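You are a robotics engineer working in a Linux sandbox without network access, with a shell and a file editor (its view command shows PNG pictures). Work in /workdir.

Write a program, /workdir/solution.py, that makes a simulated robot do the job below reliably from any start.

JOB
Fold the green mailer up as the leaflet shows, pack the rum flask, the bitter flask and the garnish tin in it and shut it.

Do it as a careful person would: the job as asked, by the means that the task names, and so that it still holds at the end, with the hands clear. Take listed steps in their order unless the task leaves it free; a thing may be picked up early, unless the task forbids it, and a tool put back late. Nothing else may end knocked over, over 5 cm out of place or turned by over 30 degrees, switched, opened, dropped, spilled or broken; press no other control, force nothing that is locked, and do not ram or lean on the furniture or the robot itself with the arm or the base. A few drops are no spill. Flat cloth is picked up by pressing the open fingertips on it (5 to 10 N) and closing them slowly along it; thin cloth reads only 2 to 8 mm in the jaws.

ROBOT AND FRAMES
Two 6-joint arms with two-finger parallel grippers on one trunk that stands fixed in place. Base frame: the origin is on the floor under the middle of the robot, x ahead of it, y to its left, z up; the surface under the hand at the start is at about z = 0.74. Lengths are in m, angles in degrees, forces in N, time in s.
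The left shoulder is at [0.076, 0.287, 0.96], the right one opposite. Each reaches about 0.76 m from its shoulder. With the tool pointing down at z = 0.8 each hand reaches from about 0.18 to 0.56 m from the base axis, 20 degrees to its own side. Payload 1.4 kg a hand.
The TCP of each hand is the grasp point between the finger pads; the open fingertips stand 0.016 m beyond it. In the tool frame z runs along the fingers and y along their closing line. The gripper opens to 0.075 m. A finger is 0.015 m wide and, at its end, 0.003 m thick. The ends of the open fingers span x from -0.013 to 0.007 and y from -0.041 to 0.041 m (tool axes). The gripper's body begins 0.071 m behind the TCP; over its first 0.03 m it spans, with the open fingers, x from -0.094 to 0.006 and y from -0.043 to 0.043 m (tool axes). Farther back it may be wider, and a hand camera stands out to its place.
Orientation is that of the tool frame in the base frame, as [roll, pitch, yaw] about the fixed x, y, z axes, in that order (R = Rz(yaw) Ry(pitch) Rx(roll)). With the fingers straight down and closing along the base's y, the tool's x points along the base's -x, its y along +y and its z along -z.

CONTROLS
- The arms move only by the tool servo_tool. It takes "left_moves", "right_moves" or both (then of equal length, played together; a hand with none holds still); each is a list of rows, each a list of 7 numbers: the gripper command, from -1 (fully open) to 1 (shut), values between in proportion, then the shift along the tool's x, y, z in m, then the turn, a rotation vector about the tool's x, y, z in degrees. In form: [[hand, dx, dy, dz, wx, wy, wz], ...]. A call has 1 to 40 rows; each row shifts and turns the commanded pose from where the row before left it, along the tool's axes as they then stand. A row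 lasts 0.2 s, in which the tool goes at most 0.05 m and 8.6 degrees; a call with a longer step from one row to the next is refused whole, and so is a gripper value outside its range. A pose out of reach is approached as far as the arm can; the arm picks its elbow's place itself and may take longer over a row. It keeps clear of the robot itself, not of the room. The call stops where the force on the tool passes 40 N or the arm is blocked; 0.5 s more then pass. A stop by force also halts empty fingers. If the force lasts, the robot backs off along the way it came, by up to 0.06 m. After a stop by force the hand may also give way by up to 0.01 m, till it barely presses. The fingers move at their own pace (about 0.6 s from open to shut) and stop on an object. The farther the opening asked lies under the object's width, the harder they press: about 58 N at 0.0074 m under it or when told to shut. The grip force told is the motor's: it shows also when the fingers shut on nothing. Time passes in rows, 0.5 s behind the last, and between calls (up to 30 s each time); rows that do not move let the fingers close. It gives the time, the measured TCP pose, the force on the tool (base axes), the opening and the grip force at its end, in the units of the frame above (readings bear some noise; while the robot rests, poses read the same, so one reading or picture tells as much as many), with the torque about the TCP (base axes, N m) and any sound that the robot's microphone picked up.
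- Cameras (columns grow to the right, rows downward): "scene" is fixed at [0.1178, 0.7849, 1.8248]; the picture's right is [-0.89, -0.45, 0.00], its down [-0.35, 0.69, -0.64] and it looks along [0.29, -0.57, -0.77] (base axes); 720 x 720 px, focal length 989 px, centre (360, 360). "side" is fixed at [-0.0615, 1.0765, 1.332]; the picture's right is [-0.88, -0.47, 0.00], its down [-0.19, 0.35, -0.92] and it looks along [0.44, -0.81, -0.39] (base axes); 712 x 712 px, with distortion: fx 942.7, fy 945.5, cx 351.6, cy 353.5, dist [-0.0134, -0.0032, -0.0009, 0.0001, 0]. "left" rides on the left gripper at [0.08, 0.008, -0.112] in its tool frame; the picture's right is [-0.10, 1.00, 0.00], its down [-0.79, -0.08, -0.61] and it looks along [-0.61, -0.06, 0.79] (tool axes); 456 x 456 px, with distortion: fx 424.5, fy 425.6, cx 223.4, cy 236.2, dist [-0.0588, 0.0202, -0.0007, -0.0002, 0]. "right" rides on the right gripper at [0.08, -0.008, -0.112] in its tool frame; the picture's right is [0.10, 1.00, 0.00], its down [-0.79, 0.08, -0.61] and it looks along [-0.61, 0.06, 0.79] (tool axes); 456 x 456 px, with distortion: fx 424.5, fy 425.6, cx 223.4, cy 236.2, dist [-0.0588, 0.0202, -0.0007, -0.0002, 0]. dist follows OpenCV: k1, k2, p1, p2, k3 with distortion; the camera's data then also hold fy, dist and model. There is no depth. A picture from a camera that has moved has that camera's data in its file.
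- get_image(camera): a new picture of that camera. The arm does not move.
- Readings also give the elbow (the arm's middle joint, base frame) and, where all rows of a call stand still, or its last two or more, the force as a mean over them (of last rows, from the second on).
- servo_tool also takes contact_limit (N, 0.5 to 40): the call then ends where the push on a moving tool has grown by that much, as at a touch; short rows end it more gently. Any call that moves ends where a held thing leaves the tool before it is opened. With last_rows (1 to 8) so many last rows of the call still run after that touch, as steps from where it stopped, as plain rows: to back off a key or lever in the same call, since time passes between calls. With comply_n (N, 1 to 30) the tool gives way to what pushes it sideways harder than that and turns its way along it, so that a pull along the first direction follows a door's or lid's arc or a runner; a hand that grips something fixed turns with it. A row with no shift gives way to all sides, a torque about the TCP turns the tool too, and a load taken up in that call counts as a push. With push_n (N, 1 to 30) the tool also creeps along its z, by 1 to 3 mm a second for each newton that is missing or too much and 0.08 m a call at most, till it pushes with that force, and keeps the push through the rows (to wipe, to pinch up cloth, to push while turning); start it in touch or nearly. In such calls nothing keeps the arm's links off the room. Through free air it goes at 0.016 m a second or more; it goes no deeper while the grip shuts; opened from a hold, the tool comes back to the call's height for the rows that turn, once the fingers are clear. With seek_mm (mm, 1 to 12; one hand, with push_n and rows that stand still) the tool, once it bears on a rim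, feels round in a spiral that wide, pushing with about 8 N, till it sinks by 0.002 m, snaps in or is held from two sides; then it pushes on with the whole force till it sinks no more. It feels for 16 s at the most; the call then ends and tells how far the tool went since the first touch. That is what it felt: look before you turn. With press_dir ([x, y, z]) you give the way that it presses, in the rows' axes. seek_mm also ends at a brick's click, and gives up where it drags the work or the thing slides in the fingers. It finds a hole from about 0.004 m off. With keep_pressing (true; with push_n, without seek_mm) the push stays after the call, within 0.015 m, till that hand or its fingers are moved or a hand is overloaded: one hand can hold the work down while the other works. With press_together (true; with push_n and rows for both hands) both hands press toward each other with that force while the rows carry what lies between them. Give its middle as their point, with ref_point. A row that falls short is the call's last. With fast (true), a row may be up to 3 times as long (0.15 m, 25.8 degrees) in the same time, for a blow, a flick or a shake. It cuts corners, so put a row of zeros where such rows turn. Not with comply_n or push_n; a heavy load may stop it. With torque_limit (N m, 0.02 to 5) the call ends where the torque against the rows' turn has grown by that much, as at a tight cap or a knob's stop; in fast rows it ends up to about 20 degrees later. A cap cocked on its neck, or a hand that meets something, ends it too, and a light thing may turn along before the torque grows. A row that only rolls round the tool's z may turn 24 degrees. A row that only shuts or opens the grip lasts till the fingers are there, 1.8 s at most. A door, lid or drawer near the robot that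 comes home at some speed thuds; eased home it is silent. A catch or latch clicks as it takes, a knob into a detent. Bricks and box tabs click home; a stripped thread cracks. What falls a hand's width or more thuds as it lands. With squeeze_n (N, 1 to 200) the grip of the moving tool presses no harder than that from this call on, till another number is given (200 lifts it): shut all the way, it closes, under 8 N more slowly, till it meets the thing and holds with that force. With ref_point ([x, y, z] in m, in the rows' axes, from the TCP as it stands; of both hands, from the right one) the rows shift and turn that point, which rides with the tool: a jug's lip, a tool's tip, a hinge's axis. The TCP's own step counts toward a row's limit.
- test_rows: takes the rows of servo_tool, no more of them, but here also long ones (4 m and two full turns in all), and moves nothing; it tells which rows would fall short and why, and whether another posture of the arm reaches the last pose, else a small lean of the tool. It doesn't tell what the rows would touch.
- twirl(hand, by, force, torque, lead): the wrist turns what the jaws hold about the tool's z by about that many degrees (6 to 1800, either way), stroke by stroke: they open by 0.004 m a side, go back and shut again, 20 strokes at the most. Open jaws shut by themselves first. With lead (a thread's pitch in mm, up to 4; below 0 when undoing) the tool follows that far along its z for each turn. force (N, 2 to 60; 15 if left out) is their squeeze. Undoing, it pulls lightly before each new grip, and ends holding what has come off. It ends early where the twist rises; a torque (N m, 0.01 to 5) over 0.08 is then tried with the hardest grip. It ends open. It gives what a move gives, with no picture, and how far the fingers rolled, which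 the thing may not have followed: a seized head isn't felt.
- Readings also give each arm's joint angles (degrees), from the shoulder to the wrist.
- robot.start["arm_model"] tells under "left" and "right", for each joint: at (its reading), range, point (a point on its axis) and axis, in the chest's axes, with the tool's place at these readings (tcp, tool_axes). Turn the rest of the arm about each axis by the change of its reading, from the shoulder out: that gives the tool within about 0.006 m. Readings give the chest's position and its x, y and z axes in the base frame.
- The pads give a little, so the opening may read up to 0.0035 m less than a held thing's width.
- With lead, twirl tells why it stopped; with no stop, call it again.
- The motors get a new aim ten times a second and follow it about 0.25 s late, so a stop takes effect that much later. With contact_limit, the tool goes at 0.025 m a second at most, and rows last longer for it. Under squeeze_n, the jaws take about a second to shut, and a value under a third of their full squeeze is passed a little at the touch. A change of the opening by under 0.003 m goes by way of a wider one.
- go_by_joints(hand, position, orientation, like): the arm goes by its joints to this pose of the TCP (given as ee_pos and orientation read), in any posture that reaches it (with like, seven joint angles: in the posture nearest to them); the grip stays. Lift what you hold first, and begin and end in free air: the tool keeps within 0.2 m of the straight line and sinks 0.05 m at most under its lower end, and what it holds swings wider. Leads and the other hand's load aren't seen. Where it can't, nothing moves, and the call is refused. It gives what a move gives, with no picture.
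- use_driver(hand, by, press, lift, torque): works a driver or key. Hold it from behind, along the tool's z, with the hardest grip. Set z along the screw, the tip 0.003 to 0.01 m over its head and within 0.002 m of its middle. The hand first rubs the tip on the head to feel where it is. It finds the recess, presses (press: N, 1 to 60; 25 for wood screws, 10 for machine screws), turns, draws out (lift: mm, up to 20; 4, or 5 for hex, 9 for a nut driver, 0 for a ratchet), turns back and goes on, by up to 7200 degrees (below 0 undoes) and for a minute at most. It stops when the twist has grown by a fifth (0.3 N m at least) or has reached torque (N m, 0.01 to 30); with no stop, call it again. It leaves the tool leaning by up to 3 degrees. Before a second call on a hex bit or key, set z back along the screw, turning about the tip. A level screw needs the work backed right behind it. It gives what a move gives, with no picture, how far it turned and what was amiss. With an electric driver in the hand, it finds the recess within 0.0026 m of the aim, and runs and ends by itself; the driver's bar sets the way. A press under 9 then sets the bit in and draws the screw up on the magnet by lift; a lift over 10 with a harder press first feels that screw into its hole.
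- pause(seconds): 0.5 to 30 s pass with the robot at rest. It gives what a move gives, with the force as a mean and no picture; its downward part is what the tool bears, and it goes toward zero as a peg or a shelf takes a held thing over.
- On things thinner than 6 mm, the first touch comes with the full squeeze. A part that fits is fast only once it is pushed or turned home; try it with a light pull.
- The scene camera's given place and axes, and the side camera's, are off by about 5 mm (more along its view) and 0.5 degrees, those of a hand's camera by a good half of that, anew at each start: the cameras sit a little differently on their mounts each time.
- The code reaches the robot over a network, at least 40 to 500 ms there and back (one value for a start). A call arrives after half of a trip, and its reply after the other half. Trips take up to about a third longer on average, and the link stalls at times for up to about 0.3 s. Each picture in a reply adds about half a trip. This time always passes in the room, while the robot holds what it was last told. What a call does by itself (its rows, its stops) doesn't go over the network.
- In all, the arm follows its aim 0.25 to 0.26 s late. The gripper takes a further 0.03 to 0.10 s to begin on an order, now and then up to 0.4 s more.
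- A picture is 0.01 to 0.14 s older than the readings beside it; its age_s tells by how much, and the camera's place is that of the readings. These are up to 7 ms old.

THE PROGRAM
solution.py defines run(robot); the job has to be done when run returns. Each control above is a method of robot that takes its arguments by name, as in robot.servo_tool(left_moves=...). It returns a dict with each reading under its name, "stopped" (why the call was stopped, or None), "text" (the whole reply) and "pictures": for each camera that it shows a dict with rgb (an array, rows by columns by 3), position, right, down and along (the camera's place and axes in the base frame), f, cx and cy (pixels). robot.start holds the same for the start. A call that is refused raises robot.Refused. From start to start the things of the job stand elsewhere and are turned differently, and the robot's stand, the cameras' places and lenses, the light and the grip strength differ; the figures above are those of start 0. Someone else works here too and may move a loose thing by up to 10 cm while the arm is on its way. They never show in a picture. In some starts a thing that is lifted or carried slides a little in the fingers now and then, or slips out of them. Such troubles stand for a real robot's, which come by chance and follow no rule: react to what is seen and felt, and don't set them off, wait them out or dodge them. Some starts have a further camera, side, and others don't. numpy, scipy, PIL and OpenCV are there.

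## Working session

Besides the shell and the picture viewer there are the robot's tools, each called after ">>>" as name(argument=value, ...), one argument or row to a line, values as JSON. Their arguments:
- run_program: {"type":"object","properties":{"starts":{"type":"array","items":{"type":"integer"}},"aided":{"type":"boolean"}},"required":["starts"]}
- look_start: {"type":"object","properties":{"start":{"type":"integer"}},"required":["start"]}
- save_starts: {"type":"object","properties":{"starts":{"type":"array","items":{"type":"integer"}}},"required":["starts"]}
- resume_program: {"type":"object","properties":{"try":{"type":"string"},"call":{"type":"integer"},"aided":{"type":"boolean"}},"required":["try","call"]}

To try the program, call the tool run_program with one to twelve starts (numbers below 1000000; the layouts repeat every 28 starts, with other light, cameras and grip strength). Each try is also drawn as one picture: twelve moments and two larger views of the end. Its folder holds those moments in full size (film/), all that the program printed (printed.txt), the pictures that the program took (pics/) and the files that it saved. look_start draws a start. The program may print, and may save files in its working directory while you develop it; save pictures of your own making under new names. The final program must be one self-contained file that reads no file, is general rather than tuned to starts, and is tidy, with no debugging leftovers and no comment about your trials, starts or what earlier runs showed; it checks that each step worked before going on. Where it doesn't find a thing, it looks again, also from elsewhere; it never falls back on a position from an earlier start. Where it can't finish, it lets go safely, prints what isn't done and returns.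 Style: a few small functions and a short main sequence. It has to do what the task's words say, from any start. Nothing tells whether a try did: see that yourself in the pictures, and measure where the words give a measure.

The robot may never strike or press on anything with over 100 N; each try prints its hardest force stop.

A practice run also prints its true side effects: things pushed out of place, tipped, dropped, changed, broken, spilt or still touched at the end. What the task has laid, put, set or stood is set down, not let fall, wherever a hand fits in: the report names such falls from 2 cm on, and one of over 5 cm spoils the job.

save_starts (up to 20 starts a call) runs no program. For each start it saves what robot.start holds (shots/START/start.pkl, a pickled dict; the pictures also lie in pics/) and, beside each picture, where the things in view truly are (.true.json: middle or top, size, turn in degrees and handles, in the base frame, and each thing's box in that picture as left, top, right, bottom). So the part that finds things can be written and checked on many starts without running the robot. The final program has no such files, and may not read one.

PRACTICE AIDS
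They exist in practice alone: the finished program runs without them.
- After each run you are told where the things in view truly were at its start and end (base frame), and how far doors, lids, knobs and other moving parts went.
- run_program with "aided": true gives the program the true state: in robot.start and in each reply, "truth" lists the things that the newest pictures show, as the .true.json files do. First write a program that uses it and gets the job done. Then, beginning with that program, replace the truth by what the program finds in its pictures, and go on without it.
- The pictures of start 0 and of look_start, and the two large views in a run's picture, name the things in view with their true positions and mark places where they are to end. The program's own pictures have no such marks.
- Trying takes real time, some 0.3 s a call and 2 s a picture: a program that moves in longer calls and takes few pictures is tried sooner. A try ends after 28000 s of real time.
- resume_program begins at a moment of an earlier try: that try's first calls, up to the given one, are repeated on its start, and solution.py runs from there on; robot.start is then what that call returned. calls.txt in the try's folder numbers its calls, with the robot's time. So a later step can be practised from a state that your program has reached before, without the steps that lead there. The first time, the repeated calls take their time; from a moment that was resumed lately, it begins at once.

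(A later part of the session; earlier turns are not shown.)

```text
truly, parts that move: green mailer right front ear turns from 90 (shut) to 0 (open) degrees: -0 at the start, -0 to 160.1 on the way, 84.1 at the end; green mailer front wall turns from 90 (shut) to 0 (open) degrees: 0 at the start, 0 to 89.1 on the way, 87 at the end; green mailer right outer wall turns from 90 (shut) to 0 (open) degrees: -0 at the start, -0.1 to 90.4 on the way, 13.1 at the end; green mailer right wall top turns from 90 (shut) to 0 (open) degrees: 0 at the start, -0.1 to 113.2 on the way, 46 at the end; green mailer right inner wall turns from 90 (shut) to 0 (open) degrees: 0 at the start, -3.4 to 110.3 on the way, 2.1 at the end; green mailer right back ear turns from 90 (shut) to 0 (open) degrees: 0 at the start, -57.8 to 163.2 on the way, 89 at the end; green mailer left front ear turns from 90 (shut) to 0 (open) degrees: -0 at the start, -0 to 0.2 on the way, 0.1 at the end; green mailer back wall turns from 90 (shut) to 0 (open) degrees: -0 at the start, -0.1 to 156.8 on the way, 84.2 at the end
While trying to roll the right wall: stopped in row 3 (right hand): the force on the tool passed its limit at 44 N (the readings are from after the stop); the commanded pose is now the measured one.
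TROUBLE 9 could not roll the right wall

start 147: the program ran to its end; ended at 1139 s after 579 calls; force stops 1, the hardest at 40 N; side effects: none; picture: runs/076_start147/film.png
truly, at the start (base frame, m): green mailer middle [0.339, 0.252, 0.741], turned -80.0 degrees; rum flask middle [0.513, -0.299, 0.76], turned 100.0 degrees; green mailer inside top [0.343, 0.252, 0.743], turned -80.0 degrees; bitter flask middle [0.496, -0.209, 0.76], turned 96.0 degrees; garnish tin middle [0.479, -0.119, 0.759], turned 103.0 degrees; green mailer right front ear middle [0.274, 0.119, 0.741], turned to -0.0 degrees (shut 90.0, open 0.0); goods board middle [0.496, -0.209, 0.745], turned 10.0 degrees; green mailer front wall middle [0.253, 0.237, 0.741], turned to 0.0 degrees (shut 90.0, open 0.0); green mailer right outer wall middle [0.361, 0.123, 0.741], turned to -0.0 degrees (shut 90.0, open 0.0); green mailer right wall top middle [0.367, 0.089, 0.741], turned to 0.0 degrees (shut 90.0, open 0.0); green mailer right inner wall middle [0.373, 0.055, 0.741], turned to 0.0 degrees (shut 90.0, open 0.0); green mailer right back ear middle [0.445, 0.148, 0.741], turned to 0.0 degrees (shut 90.0, open 0.0); green mailer back wall middle [0.426, 0.266, 0.741], turned to -0.0 degrees (shut 90.0, open 0.0); green mailer left front ear middle [0.234, 0.355, 0.741], turned to -0.0 degrees (shut 90.0, open 0.0); green mailer left outer wall middle [0.318, 0.38, 0.741], turned to -0.0 degrees (shut 90.0, open 0.0); green mailer right lid wing middle [0.53, 0.172, 0.741], turned to 0.0 degrees (shut 90.0, open 0.0)
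truly, at the end (base frame, m): green mailer middle [0.39, 0.166, 0.741], turned -61.0 degrees; rum flask middle [0.364, 0.216, 0.753], turned 120.0 degrees; green mailer inside top [0.394, 0.168, 0.743], turned -61.0 degrees; bitter flask middle [0.391, 0.177, 0.753], turned 114.0 degrees; garnish tin middle [0.418, 0.121, 0.752], turned 117.0 degrees; goods board middle [0.496, -0.209, 0.745], turned 10.0 degrees; green mailer left wall top middle [0.344, 0.249, 0.805], turned to 88.8 degrees (shut 90.0, open 0.0); green mailer left outer wall middle [0.342, 0.252, 0.773], turned to 89.6 degrees (shut 90.0, open 0.0); green mailer left back ear middle [0.37, 0.264, 0.771], turned to 89.5 degrees (shut 90.0, open 0.0); green mailer left front ear middle [0.314, 0.232, 0.774], turned to 89.5 degrees (shut 90.0, open 0.0); green mailer left inner wall middle [0.345, 0.246, 0.774], turned to 90.5 degrees (shut 90.0, open 0.0); green mailer left lid wing middle [0.348, 0.242, 0.78], turned to 89.9 degrees (shut 90.0, open 0.0); green mailer right front ear middle [0.407, 0.066, 0.774], turned to 89.5 degrees (shut 90.0, open 0.0); green mailer right wall top middle [0.437, 0.083, 0.804], turned to 91.8 degrees (shut 90.0, open 0.0); green mailer right outer wall middle [0.439, 0.08, 0.773], turned to 89.6 degrees (shut 90.0, open 0.0); green mailer right inner wall middle [0.435, 0.087, 0.773], turned to 87.5 degrees (shut 90.0, open 0.0)
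truly, parts that move: green mailer right front ear turns from 90 (shut) to 0 (open) degrees: -0 at the start, -0 to 161.9 on the way, 89.5 at the end; green mailer front wall turns from 90 (shut) to 0 (open) degrees: 0 at the start, 0 to 89.4 on the way, 84.4 at the end; green mailer right outer wall turns from 90 (shut) to 0 (open) degrees: -0 at the start, -0.1 to 90.4 on the way, 89.6 at the end; green mailer right wall top turns from 90 (shut) to 0 (open) degrees: 0 at the start, -0.1 to 99.1 on the way, 91.8 at the end; green mailer right inner wall turns from 90 (shut) to 0 (open) degrees: 0 at the start, 0 to 106.4 on the way, 87.5 at the end; green mailer right back ear turns from 90 (shut) to 0 (open) degrees: 0 at the start, -60.6 to 160.6 on the way, 89.5 at the end; green mailer back wall turns from 90 (shut) to 0 (open) degrees: -0 at the start, -0.1 to 157.7 on the way, 91.2 at the end; green mailer left front ear turns from 90 (shut) to 0 (open) degrees: -0 at the start, -0 to 163.6 on the way, 89.5 at the end
While trying to crease the tuck flap: stopped in row 3 (left hand): the force on the tool passed its limit at 40 N (the readings are from after the stop); the commanded pose is now the measured one.

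start 151: the program ran to its end; ended at 1143 s after 638 calls; force stops 0; side effects: none; picture: runs/076_start151/film.png
truly, at the start (base frame, m): green mailer middle [0.461, 0.036, 0.741], turned -74.0 degrees; rum flask middle [0.527, -0.25, 0.76], turned -66.0 degrees; green mailer inside top [0.465, 0.037, 0.743], turned -74.0 degrees; bitter flask middle [0.564, -0.335, 0.76], turned -70.0 degrees; garnish tin middle [0.601, -0.419, 0.759], turned -63.0 degrees; green mailer front wall middle [0.376, 0.013, 0.741], turned to 0.0 degrees (shut 90.0, open 0.0); green mailer left front ear middle [0.345, 0.129, 0.741], turned to -0.0 degrees (shut 90.0, open 0.0); green mailer right front ear middle [0.41, -0.103, 0.741], turned to -0.0 degrees (shut 90.0, open 0.0); green mailer left outer wall middle [0.426, 0.161, 0.741], turned to -0.0 degrees (shut 90.0, open 0.0); green mailer left wall top middle [0.417, 0.195, 0.741], turned to 0.0 degrees (shut 90.0, open 0.0); green mailer left inner wall middle [0.408, 0.228, 0.741], turned to 0.0 degrees (shut 90.0, open 0.0); green mailer right outer wall middle [0.496, -0.089, 0.741], turned to -0.0 degrees (shut 90.0, open 0.0); green mailer right inner wall middle [0.514, -0.156, 0.741], turned to 0.0 degrees (shut 90.0, open 0.0); green mailer back wall middle [0.546, 0.06, 0.741], turned to -0.0 degrees (shut 90.0, open 0.0); green mailer right wall top middle [0.505, -0.123, 0.741], turned to 0.0 degrees (shut 90.0, open 0.0); green mailer left back ear middle [0.512, 0.175, 0.741], turned to 0.0 degrees (shut 90.0, open 0.0)
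truly, at the end (base frame, m): green mailer middle [0.43, 0.215, 0.741], turned -86.0 degrees; rum flask middle [0.415, 0.266, 0.753], turned -86.0 degrees; green mailer inside top [0.434, 0.215, 0.743], turned -86.0 degrees; bitter flask middle [0.422, 0.221, 0.753], turned -85.0 degrees; garnish tin middle [0.431, 0.157, 0.752], turned -86.0 degrees; goods board middle [0.565, -0.335, 0.745], turned -156.0 degrees; green mailer left front ear middle [0.389, 0.307, 0.774], turned to 89.6 degrees (shut 90.0, open 0.0); green mailer left lid wing middle [0.42, 0.302, 0.815], turned to 88.3 degrees (shut 90.0, open 0.0); green mailer left wall top middle [0.424, 0.31, 0.805], turned to 88.4 degrees (shut 90.0, open 0.0); green mailer left outer wall middle [0.423, 0.313, 0.773], turned to 89.6 degrees (shut 90.0, open 0.0); green mailer left inner wall middle [0.424, 0.306, 0.774], turned to 90.9 degrees (shut 90.0, open 0.0); green mailer tuck flap middle [0.368, 0.21, 0.876], turned to 7.5 degrees (shut 90.0, open 0.0); green mailer left back ear middle [0.454, 0.312, 0.771], turned to 89.5 degrees (shut 90.0, open 0.0); green mailer front wall middle [0.37, 0.211, 0.773], turned to 83.8 degrees (shut 90.0, open 0.0); green mailer lid middle [0.439, 0.215, 0.834], turned to 55.8 degrees (shut 90.0, open 0.0); green mailer right front ear middle [0.402, 0.117, 0.774], turned to 89.5 degrees (shut 90.0, open 0.0)
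truly, parts that move: green mailer front wall turns from 90 (shut) to 0 (open) degrees: 0 at the start, 0 to 89.4 on the way, 83.8 at the end; green mailer left front ear turns from 90 (shut) to 0 (open) degrees: -0 at the start, -0 to 168.9 on the way, 89.6 at the end; green mailer right front ear turns from 90 (shut) to 0 (open) degrees: -0 at the start, -0 to 159.5 on the way, 89.5 at the end; green mailer left outer wall turns from 90 (shut) to 0 (open) degrees: -0 at the start, -0.4 to 90.4 on the way, 89.6 at the end; green mailer left wall top turns from 90 (shut) to 0 (open) degrees: 0 at the start, -0.1 to 98.6 on the way, 88.4 at the end; green mailer left inner wall turns from 90 (shut) to 0 (open) degrees: 0 at the start, 0 to 108.9 on the way, 90.9 at the end; green mailer right outer wall turns from 90 (shut) to 0 (open) degrees: -0 at the start, -0 to 90.4 on the way, 89.6 at the end; green mailer right inner wall turns from 90 (shut) to 0 (open) degrees: 0 at the start, 0 to 107.8 on the way, 91.9 at the end
TROUBLE 18 could not shut the lid

start 152: the program ran to its end; ended at 1132 s after 603 calls; force stops 0; side effects: none; picture: runs/076_start152/film.png
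truly, at the start (base frame, m): green mailer middle [0.47, 0.171, 0.741], turned -60.0 degrees; rum flask middle [0.461, -0.303, 0.76], turned 105.0 degrees; green mailer inside top [0.473, 0.173, 0.743], turned -60.0 degrees; bitter flask middle [0.438, -0.214, 0.76], turned 101.0 degrees; garnish tin middle [0.415, -0.125, 0.759], turned 108.0 degrees; green mailer front wall middle [0.394, 0.127, 0.741], turned to 0.0 degrees (shut 90.0, open 0.0); green mailer left front ear middle [0.334, 0.231, 0.741], turned to -0.0 degrees (shut 90.0, open 0.0); green mailer right front ear middle [0.456, 0.024, 0.741], turned to -0.0 degrees (shut 90.0, open 0.0); goods board middle [0.438, -0.214, 0.745], turned 15.0 degrees; green mailer left outer wall middle [0.404, 0.283, 0.741], turned to -0.0 degrees (shut 90.0, open 0.0); green mailer left wall top middle [0.386, 0.313, 0.741], turned to 0.0 degrees (shut 90.0, open 0.0); green mailer right outer wall middle [0.535, 0.059, 0.741], turned to -0.0 degrees (shut 90.0, open 0.0); green mailer left inner wall middle [0.369, 0.343, 0.741], turned to 0.0 degrees (shut 90.0, open 0.0); green mailer back wall middle [0.546, 0.216, 0.741], turned to -0.0 degrees (shut 90.0, open 0.0); green mailer right wall top middle [0.553, 0.029, 0.741], turned to 0.0 degrees (shut 90.0, open 0.0); green mailer left back ear middle [0.484, 0.318, 0.741], turned to 0.0 degrees (shut 90.0, open 0.0)
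truly, at the end (base frame, m): green mailer middle [0.429, 0.198, 0.741], turned -84.0 degrees; rum flask middle [0.425, 0.257, 0.753], turned 94.0 degrees; green mailer inside top [0.433, 0.198, 0.743], turned -84.0 degrees; bitter flask middle [0.431, 0.207, 0.753], turned 93.0 degrees; garnish tin middle [0.436, 0.145, 0.752], turned 95.0 degrees; goods board middle [0.439, -0.213, 0.745], turned 15.0 degrees; green mailer left lid wing middle [0.416, 0.285, 0.816], turned to 88.2 degrees (shut 90.0, open 0.0); green mailer left wall top middle [0.419, 0.293, 0.804], turned to 92.5 degrees (shut 90.0, open 0.0); green mailer left front ear middle [0.385, 0.289, 0.773], turned to 89.5 degrees (shut 90.0, open 0.0); green mailer left outer wall middle [0.418, 0.296, 0.773], turned to 89.6 degrees (shut 90.0, open 0.0); green mailer left inner wall middle [0.419, 0.289, 0.773], turned to 86.8 degrees (shut 90.0, open 0.0); green mailer left back ear middle [0.449, 0.296, 0.771], turned to 89.5 degrees (shut 90.0, open 0.0); green mailer tuck flap middle [0.366, 0.191, 0.869], turned to 29.2 degrees (shut 90.0, open 0.0); green mailer lid middle [0.438, 0.199, 0.835], turned to 54.5 degrees (shut 90.0, open 0.0); green mailer front wall middle [0.37, 0.192, 0.773], turned to 85.7 degrees (shut 90.0, open 0.0); green mailer back wall middle [0.484, 0.204, 0.773], turned to 91.2 degrees (shut 90.0, open 0.0)
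truly, parts that move: green mailer front wall turns from 90 (shut) to 0 (open) degrees: 0 at the start, 0 to 89.2 on the way, 85.7 at the end; green mailer left front ear turns from 90 (shut) to 0 (open) degrees: -0 at the start, -0 to 167.8 on the way, 89.5 at the end; green mailer right front ear turns from 90 (shut) to 0 (open) degrees: -0 at the start, -0 to 163.6 on the way, 89.5 at the end; green mailer left outer wall turns from 90 (shut) to 0 (open) degrees: -0 at the start, -0.1 to 90.5 on the way, 89.6 at the end; green mailer left wall top turns from 90 (shut) to 0 (open) degrees: 0 at the start, -0.1 to 98.1 on the way, 92.5 at the end; green mailer right outer wall turns from 90 (shut) to 0 (open) degrees: -0 at the start, -0 to 90.4 on the way, 89.6 at the end; green mailer left inner wall turns from 90 (shut) to 0 (open) degrees: 0 at the start, 0 to 109.1 on the way, 86.8 at the end; green mailer back wall turns from 90 (shut) to 0 (open) degrees: -0 at the start, -0.1 to 157 on the way, 91.2 at the end
TROUBLE 18 could not shut the lid

start 153: the program ran to its end; ended at 1179 s after 564 calls; force stops 0; side effects: none; picture: runs/076_start153/film.png
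truly, at the start (base frame, m): green mailer middle [0.526, 0.268, 0.741], turned 45.0 degrees; rum flask middle [0.515, -0.189, 0.76], turned 81.0 degrees; green mailer inside top [0.523, 0.271, 0.743], turned 45.0 degrees; bitter flask middle [0.529, -0.098, 0.76], turned 77.0 degrees; garnish tin middle [0.543, -0.008, 0.759], turned 84.0 degrees; green mailer left back ear middle [0.379, 0.245, 0.741], turned to 0.0 degrees (shut 90.0, open 0.0); green mailer left lid wing middle [0.324, 0.315, 0.741], turned to 0.0 degrees (shut 90.0, open 0.0); green mailer left outer wall middle [0.433, 0.176, 0.741], turned to -0.0 degrees (shut 90.0, open 0.0); green mailer left wall top middle [0.409, 0.152, 0.741], turned to 0.0 degrees (shut 90.0, open 0.0); green mailer left inner wall middle [0.384, 0.128, 0.741], turned to 0.0 degrees (shut 90.0, open 0.0); green mailer back wall middle [0.464, 0.331, 0.741], turned to -0.0 degrees (shut 90.0, open 0.0); green mailer lid middle [0.403, 0.392, 0.741], turned to -0.0 degrees (shut 90.0, open 0.0); green mailer tuck flap middle [0.345, 0.451, 0.741], turned to -0.0 degrees (shut 90.0, open 0.0); green mailer left front ear middle [0.501, 0.122, 0.741], turned to -0.0 degrees (shut 90.0, open 0.0); green mailer front wall middle [0.587, 0.206, 0.741], turned to 0.0 degrees (shut 90.0, open 0.0); green mailer right lid wing middle [0.481, 0.47, 0.741], turned to 0.0 degrees (shut 90.0, open 0.0)
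truly, at the end (base frame, m): green mailer middle [0.402, 0.157, 0.741], turned -61.0 degrees; rum flask middle [0.374, 0.206, 0.753], turned 119.0 degrees; green mailer inside top [0.405, 0.159, 0.743], turned -61.0 degrees; bitter flask middle [0.402, 0.167, 0.753], turned 112.0 degrees; garnish tin middle [0.428, 0.11, 0.752], turned 118.0 degrees; green mailer left wall top middle [0.355, 0.24, 0.805], turned to 89.6 degrees (shut 90.0, open 0.0); green mailer left outer wall middle [0.353, 0.243, 0.773], turned to 89.6 degrees (shut 90.0, open 0.0); green mailer left back ear middle [0.382, 0.255, 0.771], turned to 89.5 degrees (shut 90.0, open 0.0); green mailer left inner wall middle [0.357, 0.237, 0.774], turned to 89.8 degrees (shut 90.0, open 0.0); green mailer left lid wing middle [0.359, 0.234, 0.779], turned to 89.1 degrees (shut 90.0, open 0.0); green mailer left front ear middle [0.325, 0.223, 0.774], turned to 89.6 degrees (shut 90.0, open 0.0); goods board middle [0.529, -0.098, 0.745], turned -9.0 degrees; green mailer right front ear middle [0.418, 0.057, 0.774], turned to 89.6 degrees (shut 90.0, open 0.0); green mailer lid middle [0.402, 0.157, 0.802], turned to 91.2 degrees (shut 90.0, open 0.0); green mailer back wall middle [0.45, 0.185, 0.773], turned to 91.2 degrees (shut 90.0, open 0.0); green mailer right wall top middle [0.449, 0.074, 0.805], turned to 83.5 degrees (shut 90.0, open 0.0)
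truly, parts that move: green mailer left back ear turns from 90 (shut) to 0 (open) degrees: 0 at the start, -60.1 to 165 on the way, 89.5 at the end; green mailer left lid wing turns from 90 (shut) to 0 (open) degrees: 0 at the start, -0.1 to 165.3 on the way, 89.1 at the end; green mailer left outer wall turns from 90 (shut) to 0 (open) degrees: -0 at the start, -0.1 to 90.4 on the way, 89.6 at the end; green mailer left wall top turns from 90 (shut) to 0 (open) degrees: 0 at the start, -0.1 to 97.9 on the way, 89.6 at the end; green mailer left inner wall turns from 90 (shut) to 0 (open) degrees: 0 at the start, 0 to 107.2 on the way, 89.8 at the end; green mailer back wall turns from 90 (shut) to 0 (open) degrees: -0 at the start, -0.1 to 156.6 on the way, 91.2 at the end; green mailer lid turns from 90 (shut) to 0 (open) degrees: -0 at the start, -0.3 to 91.2 on the way, 91.2 at the end; green mailer tuck flap turns from 90 (shut) to 0 (open) degrees: -0 at the start, -18.5 to 121.4 on the way, 88.3 at the end

start 154: the program ran to its end; ended at 1203 s after 558 calls; force stops 0; side effects: none; picture: runs/076_start154/film.png
truly, at the start (base frame, m): green mailer middle [0.475, 0.188, 0.741], turned -130.0 degrees; rum flask middle [0.391, -0.238, 0.76], turned 8.0 degrees; green mailer inside top [0.478, 0.185, 0.743], turned -130.0 degrees; bitter flask middle [0.482, -0.225, 0.76], turned 4.0 degrees; garnish tin middle [0.573, -0.213, 0.759], turned 11.0 degrees; green mailer right front ear middle [0.331, 0.152, 0.741], turned to -0.0 degrees (shut 90.0, open 0.0); green mailer right outer wall middle [0.391, 0.088, 0.741], turned to -0.0 degrees (shut 90.0, open 0.0); green mailer right wall top middle [0.368, 0.062, 0.741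], turned to 0.0 degrees (shut 90.0, open 0.0); green mailer front wall middle [0.408, 0.244, 0.741], turned to 0.0 degrees (shut 90.0, open 0.0); green mailer right inner wall middle [0.346, 0.036, 0.741], turned to 0.0 degrees (shut 90.0, open 0.0); green mailer right back ear middle [0.463, 0.04, 0.741], turned to 0.0 degrees (shut 90.0, open 0.0); green mailer back wall middle [0.542, 0.131, 0.741], turned to -0.0 degrees (shut 90.0, open 0.0); green mailer left front ear middle [0.486, 0.335, 0.741], turned to -0.0 degrees (shut 90.0, open 0.0); green mailer left outer wall middle [0.559, 0.287, 0.741], turned to -0.0 degrees (shut 90.0, open 0.0); green mailer right lid wing middle [0.537, -0.009, 0.741], turned to 0.0 degrees (shut 90.0, open 0.0); green mailer lid middle [0.608, 0.075, 0.741], turned to -0.0 degrees (shut 90.0, open 0.0)
truly, at the end (base frame, m): green mailer middle [0.385, 0.16, 0.741], turned -60.0 degrees; rum flask middle [0.361, 0.204, 0.753], turned -60.0 degrees; green mailer inside top [0.388, 0.162, 0.743], turned -60.0 degrees; bitter flask middle [0.387, 0.167, 0.753], turned -62.0 degrees; garnish tin middle [0.414, 0.111, 0.752], turned 119.0 degrees; goods board middle [0.482, -0.225, 0.745], turned -82.0 degrees; green mailer left wall top middle [0.338, 0.243, 0.805], turned to 88.4 degrees (shut 90.0, open 0.0); green mailer left outer wall middle [0.336, 0.246, 0.773], turned to 89.6 degrees (shut 90.0, open 0.0); green mailer left back ear middle [0.364, 0.258, 0.771], turned to 89.5 degrees (shut 90.0, open 0.0); green mailer left inner wall middle [0.34, 0.239, 0.774], turned to 91.0 degrees (shut 90.0, open 0.0); green mailer left lid wing middle [0.342, 0.236, 0.779], turned to 89.0 degrees (shut 90.0, open 0.0); green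 mailer left front ear middle [0.307, 0.225, 0.774], turned to 89.5 degrees (shut 90.0, open 0.0); green mailer lid middle [0.385, 0.16, 0.802], turned to 91.0 degrees (shut 90.0, open 0.0); green mailer right front ear middle [0.402, 0.06, 0.774], turned to 89.5 degrees (shut 90.0, open 0.0); green mailer back wall middle [0.433, 0.188, 0.773], turned to 91.2 degrees (shut 90.0, open 0.0); green mailer right wall top middle [0.432, 0.077, 0.805], turned to 80.9 degrees (shut 90.0, open 0.0)
truly, parts that move: green mailer right front ear turns from 90 (shut) to 0 (open) degrees: -0 at the start, -0 to 160.3 on the way, 89.5 at the end; green mailer right outer wall turns from 90 (shut) to 0 (open) degrees: -0 at the start, -0 to 90.4 on the way, 89.6 at the end; green mailer right wall top turns from 90 (shut) to 0 (open) degrees: 0 at the start, -0.1 to 97.9 on the way, 80.9 at the end; green mailer front wall turns from 90 (shut) to 0 (open) degrees: 0 at the start, 0 to 89.7 on the way, 83.9 at the end; green mailer right inner wall turns from 90 (shut) to 0 (open) degrees: 0 at the start, -0.1 to 110.5 on the way, 98.3 at the end; green mailer right back ear turns from 90 (shut) to 0 (open) degrees: 0 at the start, -56.6 to 164.8 on the way, 89.5 at the end; green mailer back wall turns from 90 (shut) to 0 (open) degrees: -0 at the start, -0.1 to 156.5 on the way, 91.2 at the end; green mailer left front ear turns from 90 (shut) to 0 (open) degrees: -0 at the start, -0 to 164.9 on the way, 89.5 at the end

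start 155: the program ran to its end; ended at 1139 s after 576 calls; force stops 2, the hardest at 42 N; side effects: gift box front is still touched; picture: runs/076_start155/film.png
truly, at the start (base frame, m): green mailer middle [0.462, 0.293, 0.741], turned -4.0 degrees; rum flask middle [0.569, -0.016, 0.76], turned -128.0 degrees; green mailer inside top [0.463, 0.297, 0.743], turned -4.0 degrees; bitter flask middle [0.512, -0.088, 0.76], turned -132.0 degrees; garnish tin middle [0.455, -0.16, 0.759], turned -125.0 degrees; green mailer left front ear middle [0.337, 0.214, 0.741], turned to -0.0 degrees (shut 90.0, open 0.0); green mailer left outer wall middle [0.333, 0.301, 0.741], turned to -0.0 degrees (shut 90.0, open 0.0); green mailer left wall top middle [0.298, 0.304, 0.741], turned to 0.0 degrees (shut 90.0, open 0.0); green mailer left inner wall middle [0.264, 0.306, 0.741], turned to 0.0 degrees (shut 90.0, open 0.0); green mailer front wall middle [0.457, 0.206, 0.741], turned to 0.0 degrees (shut 90.0, open 0.0); green mailer left back ear middle [0.348, 0.387, 0.741], turned to 0.0 degrees (shut 90.0, open 0.0); green mailer back wall middle [0.468, 0.381, 0.741], turned to -0.0 degrees (shut 90.0, open 0.0); green mailer right front ear middle [0.577, 0.199, 0.741], turned to -0.0 degrees (shut 90.0, open 0.0); green mailer left lid wing middle [0.363, 0.475, 0.741], turned to 0.0 degrees (shut 90.0, open 0.0); green mailer right outer wall middle [0.592, 0.285, 0.741], turned to -0.0 degrees (shut 90.0, open 0.0); green mailer lid middle [0.473, 0.468, 0.741], turned to -0.0 degrees (shut 90.0, open 0.0)
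truly, at the end (base frame, m): green mailer middle [0.417, 0.252, 0.741], turned -91.0 degrees; rum flask middle [0.569, -0.016, 0.76], turned -128.0 degrees; green mailer inside top [0.421, 0.252, 0.743], turned -91.0 degrees; bitter flask middle [0.512, -0.088, 0.76], turned -132.0 degrees; garnish tin middle [0.455, -0.16, 0.759], turned -125.0 degrees; green mailer front wall middle [0.359, 0.253, 0.773], turned to 86.9 degrees (shut 90.0, open 0.0); green mailer left front ear middle [0.361, 0.373, 0.772], turned to -0.0 degrees (shut 90.0, open 0.0); green mailer left outer wall middle [0.419, 0.382, 0.742], turned to 0.6 degrees (shut 90.0, open 0.0); green mailer back wall middle [0.477, 0.251, 0.773], turned to 84.8 degrees (shut 90.0, open 0.0); green mailer left wall top middle [0.42, 0.417, 0.742], turned to 1.2 degrees (shut 90.0, open 0.0); green mailer left back ear middle [0.491, 0.368, 0.77], turned to -30.4 degrees (shut 90.0, open 0.0); green mailer right front ear middle [0.383, 0.158, 0.773], turned to 89.5 degrees (shut 90.0, open 0.0); green mailer lid middle [0.484, 0.251, 0.859], turned to -0.0 degrees (shut 90.0, open 0.0); green mailer left lid wing middle [0.486, 0.361, 0.859], turned to 0.1 degrees (shut 90.0, open 0.0); green mailer left inner wall middle [0.42, 0.451, 0.744], turned to 1.2 degrees (shut 90.0, open 0.0); green mailer right back ear middle [0.45, 0.157, 0.774], turned to 90.1 degrees (shut 90.0, open 0.0)
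truly, parts that move: green mailer left front ear turns from 90 (shut) to 0 (open) degrees: -0 at the start, -0.1 to 0.2 on the way, -0 at the end; green mailer left outer wall turns from 90 (shut) to 0 (open) degrees: -0 at the start, -0.1 to 2.4 on the way, 0.6 at the end; green mailer left wall top turns from 90 (shut) to 0 (open) degrees: 0 at the start, -0.1 to 1.8 on the way, 1.2 at the end; green mailer left inner wall turns from 90 (shut) to 0 (open) degrees: 0 at the start, -0.1 to 1.2 on the way, 1.2 at the end; green mailer front wall turns from 90 (shut) to 0 (open) degrees: 0 at the start, 0 to 89.2 on the way, 86.9 at the end; green mailer left back ear turns from 90 (shut) to 0 (open) degrees: 0 at the start, -60.1 to 0.3 on the way, -30.4 at the end; green mailer back wall turns from 90 (shut) to 0 (open) degrees: -0 at the start, -0.1 to 156.6 on the way, 84.8 at the end; green mailer right front ear turns from 90 (shut) to 0 (open) degrees: -0 at the start, -0 to 161.7 on the way, 89.5 at the end
While trying to roll the right wall: stopped in row 2 (right hand): the force on the tool passed its limit at 42 N (the readings are from after the stop); the commanded pose is now the measured one.
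While trying to roll the right wall: stopped in row 5 (right hand): the force on the tool passed its limit at 42 N (the readings are from after the stop); the commanded pose is now the measured one.
TROUBLE 9 could not roll the right wall

start 157: the program ran to its end; ended at 1079 s after 595 calls; force stops 1, the hardest at 40 N; side effects: none; picture: runs/076_start157/film.png
truly, at the start (base frame, m): green mailer middle [0.386, 0.057, 0.741], turned -110.0 degrees; rum flask middle [0.626, -0.25, 0.76], turned 165.0 degrees; green mailer inside top [0.389, 0.055, 0.743], turned -110.0 degrees; bitter flask middle [0.537, -0.226, 0.76], turned 161.0 degrees; garnish tin middle [0.448, -0.203, 0.759], turned 168.0 degrees; green mailer front wall middle [0.303, 0.087, 0.741], turned to 0.0 degrees (shut 90.0, open 0.0); green mailer right front ear middle [0.263, -0.026, 0.741], turned to -0.0 degrees (shut 90.0, open 0.0); green mailer right inner wall middle [0.317, -0.13, 0.741], turned to 0.0 degrees (shut 90.0, open 0.0); green mailer right wall top middle [0.329, -0.098, 0.741], turned to 0.0 degrees (shut 90.0, open 0.0); green mailer right outer wall middle [0.341, -0.066, 0.741], turned to -0.0 degrees (shut 90.0, open 0.0); green mailer right back ear middle [0.426, -0.086, 0.741], turned to 0.0 degrees (shut 90.0, open 0.0); green mailer left front ear middle [0.346, 0.199, 0.741], turned to -0.0 degrees (shut 90.0, open 0.0); green mailer back wall middle [0.468, 0.026, 0.741], turned to -0.0 degrees (shut 90.0, open 0.0); green mailer left outer wall middle [0.43, 0.179, 0.741], turned to -0.0 degrees (shut 90.0, open 0.0); goods board middle [0.537, -0.226, 0.745], turned 75.0 degrees; green mailer right lid wing middle [0.512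, -0.107, 0.741], turned to 0.0 degrees (shut 90.0, open 0.0)
truly, at the end (base frame, m): green mailer middle [0.397, 0.164, 0.741], turned -59.0 degrees; rum flask middle [0.373, 0.213, 0.753], turned 120.0 degrees; green mailer inside top [0.4, 0.167, 0.743], turned -59.0 degrees; bitter flask middle [0.398, 0.176, 0.753], turned 121.0 degrees; garnish tin middle [0.429, 0.118, 0.752], turned 117.0 degrees; goods board middle [0.539, -0.226, 0.745], turned 75.0 degrees; green mailer left wall top middle [0.348, 0.247, 0.804], turned to 91.6 degrees (shut 90.0, open 0.0); green mailer left outer wall middle [0.347, 0.249, 0.773], turned to 89.6 degrees (shut 90.0, open 0.0); green mailer left back ear middle [0.375, 0.262, 0.771], turned to 89.5 degrees (shut 90.0, open 0.0); green mailer left inner wall middle [0.35, 0.243, 0.773], turned to 87.7 degrees (shut 90.0, open 0.0); green mailer left front ear middle [0.319, 0.229, 0.774], turned to 89.6 degrees (shut 90.0, open 0.0); green mailer left lid wing middle [0.353, 0.24, 0.78], turned to 89.0 degrees (shut 90.0, open 0.0); green mailer right front ear middle [0.415, 0.065, 0.774], turned to 89.5 degrees (shut 90.0, open 0.0); green mailer right wall top middle [0.445, 0.082, 0.804], turned to 92.6 degrees (shut 90.0, open 0.0); green mailer right outer wall middle [0.447, 0.08, 0.773], turned to 89.6 degrees (shut 90.0, open 0.0); green mailer right lid wing middle [0.441, 0.089, 0.78], turned to 89.0 degrees (shut 90.0, open 0.0)
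truly, parts that move: green mailer front wall turns from 90 (shut) to 0 (open) degrees: 0 at the start, 0 to 89.1 on the way, 84.6 at the end; green mailer right front ear turns from 90 (shut) to 0 (open) degrees: -0 at the start, -0 to 162.6 on the way, 89.5 at the end; green mailer right inner wall turns from 90 (shut) to 0 (open) degrees: 0 at the start, -0.1 to 106.1 on the way, 86.7 at the end; green mailer right wall top turns from 90 (shut) to 0 (open) degrees: 0 at the start, -0.1 to 98.1 on the way, 92.6 at the end; green mailer right outer wall turns from 90 (shut) to 0 (open) degrees: -0 at the start, -0.1 to 90.4 on the way, 89.6 at the end; green mailer right back ear turns from 90 (shut) to 0 (open) degrees: 0 at the start, -57.7 to 160.5 on the way, 89.5 at the end; green mailer left front ear turns from 90 (shut) to 0 (open) degrees: -0 at the start, -0 to 163.3 on the way, 89.6 at the end; green mailer back wall turns from 90 (shut) to 0 (open) degrees: -0 at the start, -0.1 to 156.8 on the way, 91.2 at the end
While trying to crease the front wall: stopped in row 5 (left hand): the force on the tool passed its limit at 40 N (the readings are from after the stop); the commanded pose is now the measured one.
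While trying to crease the tuck flap: the front wall is not between the fingers.
While trying to pack the goods: stopped in row 10 (right hand): the held thing left the tool; the commanded pose is now the measured one.

start 158: the program ran to its end; ended at 1135 s after 609 calls; force stops 0; side effects: none; picture: runs/076_start158/film.png
truly, at the start (base frame, m): green mailer middle [0.511, 0.282, 0.741], turned 147.0 degrees; rum flask middle [0.484, -0.063, 0.76], turned -79.0 degrees; green mailer inside top [0.509, 0.278, 0.743], turned 147.0 degrees; bitter flask middle [0.501, -0.154, 0.76], turned -83.0 degrees; garnish tin middle [0.518, -0.244, 0.759], turned -76.0 degrees; green mailer right lid wing middle [0.324, 0.194, 0.741], turned to 0.0 degrees (shut 90.0, open 0.0); green mailer tuck flap middle [0.373, 0.065, 0.741], turned to -0.0 degrees (shut 90.0, open 0.0); green mailer right back ear middle [0.364, 0.274, 0.741], turned to 0.0 degrees (shut 90.0, open 0.0); goods board middle [0.501, -0.154, 0.745], turned -169.0 degrees; green mailer lid middle [0.417, 0.135, 0.741], turned to -0.0 degrees (shut 90.0, open 0.0); green mailer back wall middle [0.464, 0.208, 0.741], turned to -0.0 degrees (shut 90.0, open 0.0); green mailer right outer wall middle [0.402, 0.352, 0.741], turned to -0.0 degrees (shut 90.0, open 0.0); green mailer right wall top middle [0.373, 0.371, 0.741], turned to 0.0 degrees (shut 90.0, open 0.0); green mailer right inner wall middle [0.344, 0.389, 0.741], turned to 0.0 degrees (shut 90.0, open 0.0); green mailer left lid wing middle [0.51, 0.075, 0.741], turned to 0.0 degrees (shut 90.0, open 0.0); green mailer right front ear middle [0.457, 0.42, 0.741], turned to -0.0 degrees (shut 90.0, open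 0.0)
truly, at the end (base frame, m): green mailer middle [0.396, 0.157, 0.741], turned -62.0 degrees; rum flask middle [0.364, 0.201, 0.753], turned -62.0 degrees; green mailer inside top [0.4, 0.159, 0.743], turned -62.0 degrees; bitter flask middle [0.388, 0.16, 0.753], turned -60.0 degrees; garnish tin middle [0.421, 0.106, 0.752], turned -62.0 degrees; green mailer left wall top middle [0.352, 0.241, 0.804], turned to 92.5 degrees (shut 90.0, open 0.0); goods board middle [0.501, -0.154, 0.745], turned -169.0 degrees; green mailer left outer wall middle [0.351, 0.244, 0.773], turned to 89.6 degrees (shut 90.0, open 0.0); green mailer left back ear middle [0.379, 0.256, 0.771], turned to 89.5 degrees (shut 90.0, open 0.0); green mailer left inner wall middle [0.354, 0.238, 0.773], turned to 86.8 degrees (shut 90.0, open 0.0); green mailer left lid wing middle [0.357, 0.235, 0.779], turned to 89.0 degrees (shut 90.0, open 0.0); green mailer left front ear middle [0.322, 0.225, 0.774], turned to 89.5 degrees (shut 90.0, open 0.0); green mailer right front ear middle [0.41, 0.057, 0.774], turned to 89.5 degrees (shut 90.0, open 0.0); green mailer lid middle [0.396, 0.157, 0.802], turned to 91.2 degrees (shut 90.0, open 0.0); green mailer right wall top middle [0.44, 0.073, 0.805], turned to 90.2 degrees (shut 90.0, open 0.0); green mailer back wall middle [0.446, 0.183, 0.773], turned to 91.2 degrees (shut 90.0, open 0.0)
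truly, parts that move: green mailer right lid wing turns from 90 (shut) to 0 (open) degrees: 0 at the start, 0 to 166.7 on the way, 89.5 at the end; green mailer tuck flap turns from 90 (shut) to 0 (open) degrees: -0 at the start, -20.1 to 109.1 on the way, 88.3 at the end; green mailer right back ear turns from 90 (shut) to 0 (open) degrees: 0 at the start, -56.8 to 161.9 on the way, 89.5 at the end; green mailer lid turns from 90 (shut) to 0 (open) degrees: -0 at the start, -0.1 to 91.2 on the way, 91.2 at the end; green mailer back wall turns from 90 (shut) to 0 (open) degrees: -0 at the start, -0.1 to 156.5 on the way, 91.2 at the end; green mailer right outer wall turns from 90 (shut) to 0 (open) degrees: -0 at the start, -0 to 90.4 on the way, 89.6 at the end; green mailer right wall top turns from 90 (shut) to 0 (open) degrees: 0 at the start, 0 to 99.3 on the way, 90.2 at the end; green mailer right inner wall turns from 90 (shut) to 0 (open) degrees: 0 at the start, 0 to 106.4 on the way, 89.1 at the end

start 161: the program ran to its end; ended at 1214 s after 632 calls; force stops 0; side effects: none; picture: runs/076_start161/film.png
truly, at the start (base frame, m): green mailer middle [0.473, 0.105, 0.741], turned -113.0 degrees; rum flask middle [0.67, -0.257, 0.76], turned 176.0 degrees; green mailer inside top [0.476, 0.103, 0.743], turned -113.0 degrees; bitter flask middle [0.578, -0.251, 0.76], turned 172.0 degrees; garnish tin middle [0.486, -0.245, 0.759], turned 179.0 degrees; green mailer right front ear middle [0.347, 0.028, 0.741], turned to -0.0 degrees (shut 90.0, open 0.0); green mailer front wall middle [0.392, 0.139, 0.741], turned to 0.0 degrees (shut 90.0, open 0.0); green mailer right inner wall middle [0.396, -0.079, 0.741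], turned to 0.0 degrees (shut 90.0, open 0.0); green mailer right wall top middle [0.409, -0.047, 0.741], turned to 0.0 degrees (shut 90.0, open 0.0); green mailer right outer wall middle [0.423, -0.015, 0.741], turned to -0.0 degrees (shut 90.0, open 0.0); green mailer left front ear middle [0.439, 0.249, 0.741], turned to -0.0 degrees (shut 90.0, open 0.0); green mailer right back ear middle [0.506, -0.039, 0.741], turned to 0.0 degrees (shut 90.0, open 0.0); green mailer back wall middle [0.554, 0.071, 0.741], turned to -0.0 degrees (shut 90.0, open 0.0); goods board middle [0.578, -0.251, 0.745], turned 86.0 degrees; green mailer left outer wall middle [0.523, 0.225, 0.741], turned to -0.0 degrees (shut 90.0, open 0.0); green mailer right lid wing middle [0.592, -0.064, 0.741], turned to 0.0 degrees (shut 90.0, open 0.0)
truly, at the end (base frame, m): green mailer middle [0.394, 0.165, 0.741], turned -58.0 degrees; rum flask middle [0.427, 0.117, 0.753], turned -59.0 degrees; green mailer inside top [0.397, 0.167, 0.743], turned -58.0 degrees; bitter flask middle [0.366, 0.213, 0.753], turned 123.0 degrees; garnish tin middle [0.398, 0.17, 0.752], turned -60.0 degrees; green mailer left wall top middle [0.344, 0.246, 0.804], turned to 92.5 degrees (shut 90.0, open 0.0); green mailer left outer wall middle [0.342, 0.249, 0.773], turned to 89.6 degrees (shut 90.0, open 0.0); green mailer left back ear middle [0.37, 0.263, 0.771], turned to 89.5 degrees (shut 90.0, open 0.0); green mailer left inner wall middle [0.346, 0.243, 0.773], turned to 86.9 degrees (shut 90.0, open 0.0); green mailer left lid wing middle [0.349, 0.24, 0.779], turned to 89.0 degrees (shut 90.0, open 0.0); green mailer left front ear middle [0.315, 0.228, 0.774], turned to 89.5 degrees (shut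 90.0, open 0.0); goods board middle [0.578, -0.251, 0.745], turned 87.0 degrees; green mailer lid middle [0.394, 0.165, 0.803], turned to 90.7 degrees (shut 90.0, open 0.0); green mailer back wall middle [0.441, 0.195, 0.773], turned to 91.2 degrees (shut 90.0, open 0.0); green mailer right front ear middle [0.414, 0.066, 0.774], turned to 89.5 degrees (shut 90.0, open 0.0); green mailer tuck flap middle [0.348, 0.137, 0.773], turned to 88.8 degrees (shut 90.0, open 0.0)
truly, parts that move: green mailer right front ear turns from 90 (shut) to 0 (open) degrees: -0 at the start, -0 to 159.4 on the way, 89.5 at the end; green mailer front wall turns from 90 (shut) to 0 (open) degrees: 0 at the start, 0 to 89.4 on the way, 84.6 at the end; green mailer right inner wall turns from 90 (shut) to 0 (open) degrees: 0 at the start, 0 to 106.4 on the way, 93.8 at the end; green mailer right wall top turns from 90 (shut) to 0 (open) degrees: 0 at the start, 0 to 94.6 on the way, 85.5 at the end; green mailer right outer wall turns from 90 (shut) to 0 (open) degrees: -0 at the start, -0.1 to 90.4 on the way, 89.6 at the end; green mailer left front ear turns from 90 (shut) to 0 (open) degrees: -0 at the start, -0 to 168.9 on the way, 89.5 at the end; green mailer right back ear turns from 90 (shut) to 0 (open) degrees: 0 at the start, -57.7 to 164.5 on the way, 89.5 at the end; green mailer back wall turns from 90 (shut) to 0 (open) degrees: -0 at the start, -0.2 to 156.8 on the way, 91.2 at the end
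While trying to crease the tuck flap: the front wall is not between the fingers.
While trying to crease the tuck flap: the front wall is not between the fingers.
While trying to crease the tuck flap: the front wall is not between the fingers.
```

```bash
cd /workdir; for s in 151 152 158; do echo "--- $s"; sed -n '/== stage 18/,$p' runs/076_start$s/log.txt | cut -c1-125 | sed -n '2,2p;5,18p'; done; for s in 141 142 147 153 154 157 161; do echo $s $(sed -n '/== stage 18/,$p' runs/076_start$s/log.txt | grep 'tuck' | grep -o 'lid=[0-9]*\|flap=[0-9]*\|box\[[-0-9]* [-0-9]*' | tr -d 'lidapox=' | sed 's/b\[[-0-9]* /b/' | tr '\n' ' '); done
```

```text
--- 151
  look shut:319 v3 n731 sh0.86 err[0.7 -0.1 0.2] bk:83>83(1)/85 lid:4>4(1)/1 flap:52>52(1)/51 !lbkE:95>95(1)/90
#521 tuck:304 l[-1 20 182]e[-1 5 -1]F[0 0 2]w57.5 bk=90 lid=12 flap=73 
#522 tuck:304 l[-2 0 153]e[-2 4 -1]F[-3 -2 1]w57.9 lid=22 flap=81 
#523 tuck:304 l[-2 -9 128]e[-2 4 -1]F[-2 -3 4]w57.8 lid=34 flap=89 
#524 tuck:304 l[-3 -11 117]e[-3 -2 -1]F[1 -1 7]w58.2 lid=43 
#525 tuck:304 l[-5 -2 109]e[-5 -1 1]F[5 -2 11]w57.9 lid=47 flap=99 box[-2 7 1|0 0 0] 
#526 tuck:304 l[-5 -6 102]e[-5 -4 1]F[2 -3 10]w57.9 lid=54 flap=96 lwing=88 box[-2 7 1|0 0 0] 
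#527 tuck:304 l[-5 -9 96]e[-5 -7 0]F[2 -4 9]w57.9 lid=60 box[-2 7 1|0 0 0] 
#528 tuck:304 l[-5 -3 87]e[-5 0 -2]F[0 -1 5]w58.5 lid=67 flap=92 box[-3 19 1|0 1 0] 
#529 tuck:304 l[-3 -8 79]e[-3 2 -3]F[2 1 1]w57.8 lid=75 flap=72 box[-1 23 1|1 0 1] 
#530 tuck:304 l[-2 -14 73]e[-2 3 -2]F[-3 -2 1]w57.7 lid=78 flap=68 box[-1 23 1|1 0 0] 
#531 tuck:304 l[-2 -17 69]e[-2 3 -2]F[3 1 1]w57.7 lid=80 flap=65 box[-2 24 1|1 0 0] 
#532 tuck:310 l[-1 -23 76]e[-1 -1 -4]F[-2 -1 2]w69.5 lid=81 flap=54 box[-1 25 1|1 0 0] 
#533 tuck:311 l[-1 -25 69]e[-1 1 -3]F[0 2 9]w69.6 lid=85 flap=42 box[-2 25 1|1 0 0] 
#534 tuck:313 l[-1 -60 92]e[-1 4 -1]F[2 3 0]w69.6 lid=74 box[-1 15 -1|0 0 0] 
--- 152
  look shut:319 v3 n794 sh0.95 err[0.3 0.3 0.6] bk:88>88(1)/88 lid:1>1(1)/1 flap:49>49(1)/49 !lbkE:94>94(1)/90
#516 tuck:304 l[0 19 184]e[0 4 2]F[-2 -1 2]w57.7 bk=91 lid=12 flap=68 
#517 tuck:304 l[-1 -1 154]e[-1 3 1]F[0 -1 2]w57.8 lid=24 flap=77 
#518 tuck:304 l[-1 -10 131]e[-1 1 2]F[0 -3 6]w58.2 lid=33 flap=85 
#519 tuck:304 l[-2 -12 120]e[-2 -5 3]F[1 -2 6]w58.2 lid=41 flap=88 
#520 tuck:304 l[-3 -4 112]e[-3 -6 4]F[0 -7 10]w58.4 lid=46 flap=92 box[0 7 1|0 0 0] 
#521 tuck:304 l[-4 -6 104]e[-4 -9 3]F[3 -2 10]w58.5 lid=57 flap=88 box[0 8 3|-2 0 1] 
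#522 tuck:304 l[-4 3 95]e[-4 1 -1]F[1 -1 4]w58.6 lid=63 flap=85 box[-1 26 1|0 -1 0] 
#523 tuck:304 l[-3 -5 87]e[-3 3 -2]F[2 0 0]w58.0 lid=71 flap=67 lwing=89 box[-1 26 1|1 0 0] 
#524 tuck:304 l[-2 -11 80]e[-2 3 -1]F[3 2 1]w57.6 lid=76 flap=63 box[-1 26 1|0 0 0] 
#525 tuck:304 l[-2 -16 74]e[-2 2 -1]F[3 1 1]w57.6 lid=78 flap=60 box[-1 26 1|1 0 0] 
#526 tuck:304 l[-1 -19 70]e[-1 1 0]F[2 1 1]w57.6 lid=80 box[-1 27 -1|0 0 0] 
#527 tuck:310 l[0 -25 77]e[0 -3 -2]F[-2 -1 2]w71.9 flap=51 box[-1 27 -1|0 0 0] 
#528 tuck:311 l[0 -27 71]e[0 -1 -2]F[-1 2 6]w72.0 lid=85 flap=43 box[-1 27 -1|0 0 0] 
#529 tuck:313 l[0 -61 94]e[0 4 1]F[2 2 -1]w71.9 lid=73 box[0 16 -1|0 0 -2] 
--- 158
  look shut:319 v3 n711 sh0.95 err[0.7 -0.4 0.2] bk:87>87(1)/? lid:2>2(1)/1 flap:50>49(2)/50 !ltop:84>84(1)/93
#588 tuck:304 l[1 21 183]e[1 6 0]F[2 2 3]w57.6 bk=91 lid=12 flap=71 
#589 tuck:304 l[0 -1 154]e[0 4 0]F[-3 -2 2]w57.7 lid=25 flap=77 
#590 tuck:304 l[-1 -12 129]e[-1 0 1]F[0 -1 6]w57.8 lid=36 flap=82 
#591 tuck:304 l[-1 -11 119]e[-1 -5 2]F[0 -4 5]w58.0 lid=42 flap=88 
#592 tuck:304 l[-3 0 110]e[-3 -3 2]F[-1 -6 8]w57.9 lid=45 flap=107 box[-2 6 1|0 0 0] 
#593 tuck:304 l[-3 -3 104]e[-3 -3 3]F[2 -2 13]w57.9 lid=50 box[-2 6 1|0 0 0] 
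#594 tuck:304 l[-3 -6 98]e[-3 -4 2]F[1 -4 10]w57.8 lid=55 flap=109 box[-2 6 1|0 1 0] 
#595 tuck:304 l[-3 -8 90]e[-3 -3 1]F[2 -3 9]w57.9 lid=63 box[-2 7 2|-1 0 0] 
#596 tuck:304 l[-3 -6 80]e[-3 3 -1]F[3 0 3]w57.9 lid=70 box[-3 14 1|0 1 -1] 
#597 tuck:304 l[-2 -13 74]e[-2 4 -1]F[-3 -1 2]w57.6 fr=86 lid=75 flap=99 box[-2 15 1|1 0 -1] 
#598 tuck:304 l[-2 -15 72]e[-2 7 2]F[3 1 6]w57.4 fr=84 box[-2 15 1|1 0 -1] 
#599 tuck:310 l[0 -21 76]e[0 1 -3]F[-2 -2 4]w69.2 lid=78 flap=97 box[0 8 1|0 1 -2] 
#600 tuck:311 l[1 -23 68]e[1 2 -5]F[-1 2 5]w69.3 lid=88 flap=91 box[0 8 1|1 1 -2] 
#601 tuck:313 l[0 -64 92]e[0 0 -2]F[2 2 0]w72.3 box[0 8 -1|0 0 -1] 
141 f50 12 f71 24 f79 33 f88 37 f103 f125 41 f127 47 53 61 66 70 f123 f103 81 f97
142 12 f69 24 f78 33 f86 39 f94 42 f114 b4 47 f118 b4 52 b4 59 b4 66 b4 72 b4 75 f112 b4 f98 b5 86 f92 b5 b5
147 12 f66 23 f75 32 f83 38 f94 41 f118 45 f121 50 56 64 69 73 f118 71 f99 83 f95 68 f100 b-5
153 b5 b5 12 f72 b5 25 f78 b4 35 f88 b4 39 f101 b5 42 f119 b9 47 f121 b9 52 b9 58 b9 66 b9 71 f118 b9 74 f114 b9 78 f97 b9 89 f90 b9 b9
154 12 f71 24 f77 34 f85 41 f92 44 f108 b3 49 f114 b3 54 b3 60 b3 67 b3 73 b3 76 f106 b3 f97 b4 88 f91 b4 b4
157 12 f71 23 f80 34 f84 40 f93 42 f111 b3 47 f115 b3 52 b3 58 b3 66 b3 71 f113 b3 74 f108 b4 f99 b5 85 f93 b5 b5
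161 b-3 b-3 12 f70 b-3 22 f80 b-4 33 f91 b-4 37 f97 b-4 41 f117 46 f119 52 58 65 70 f116 73 f112 f99 86 f92
```

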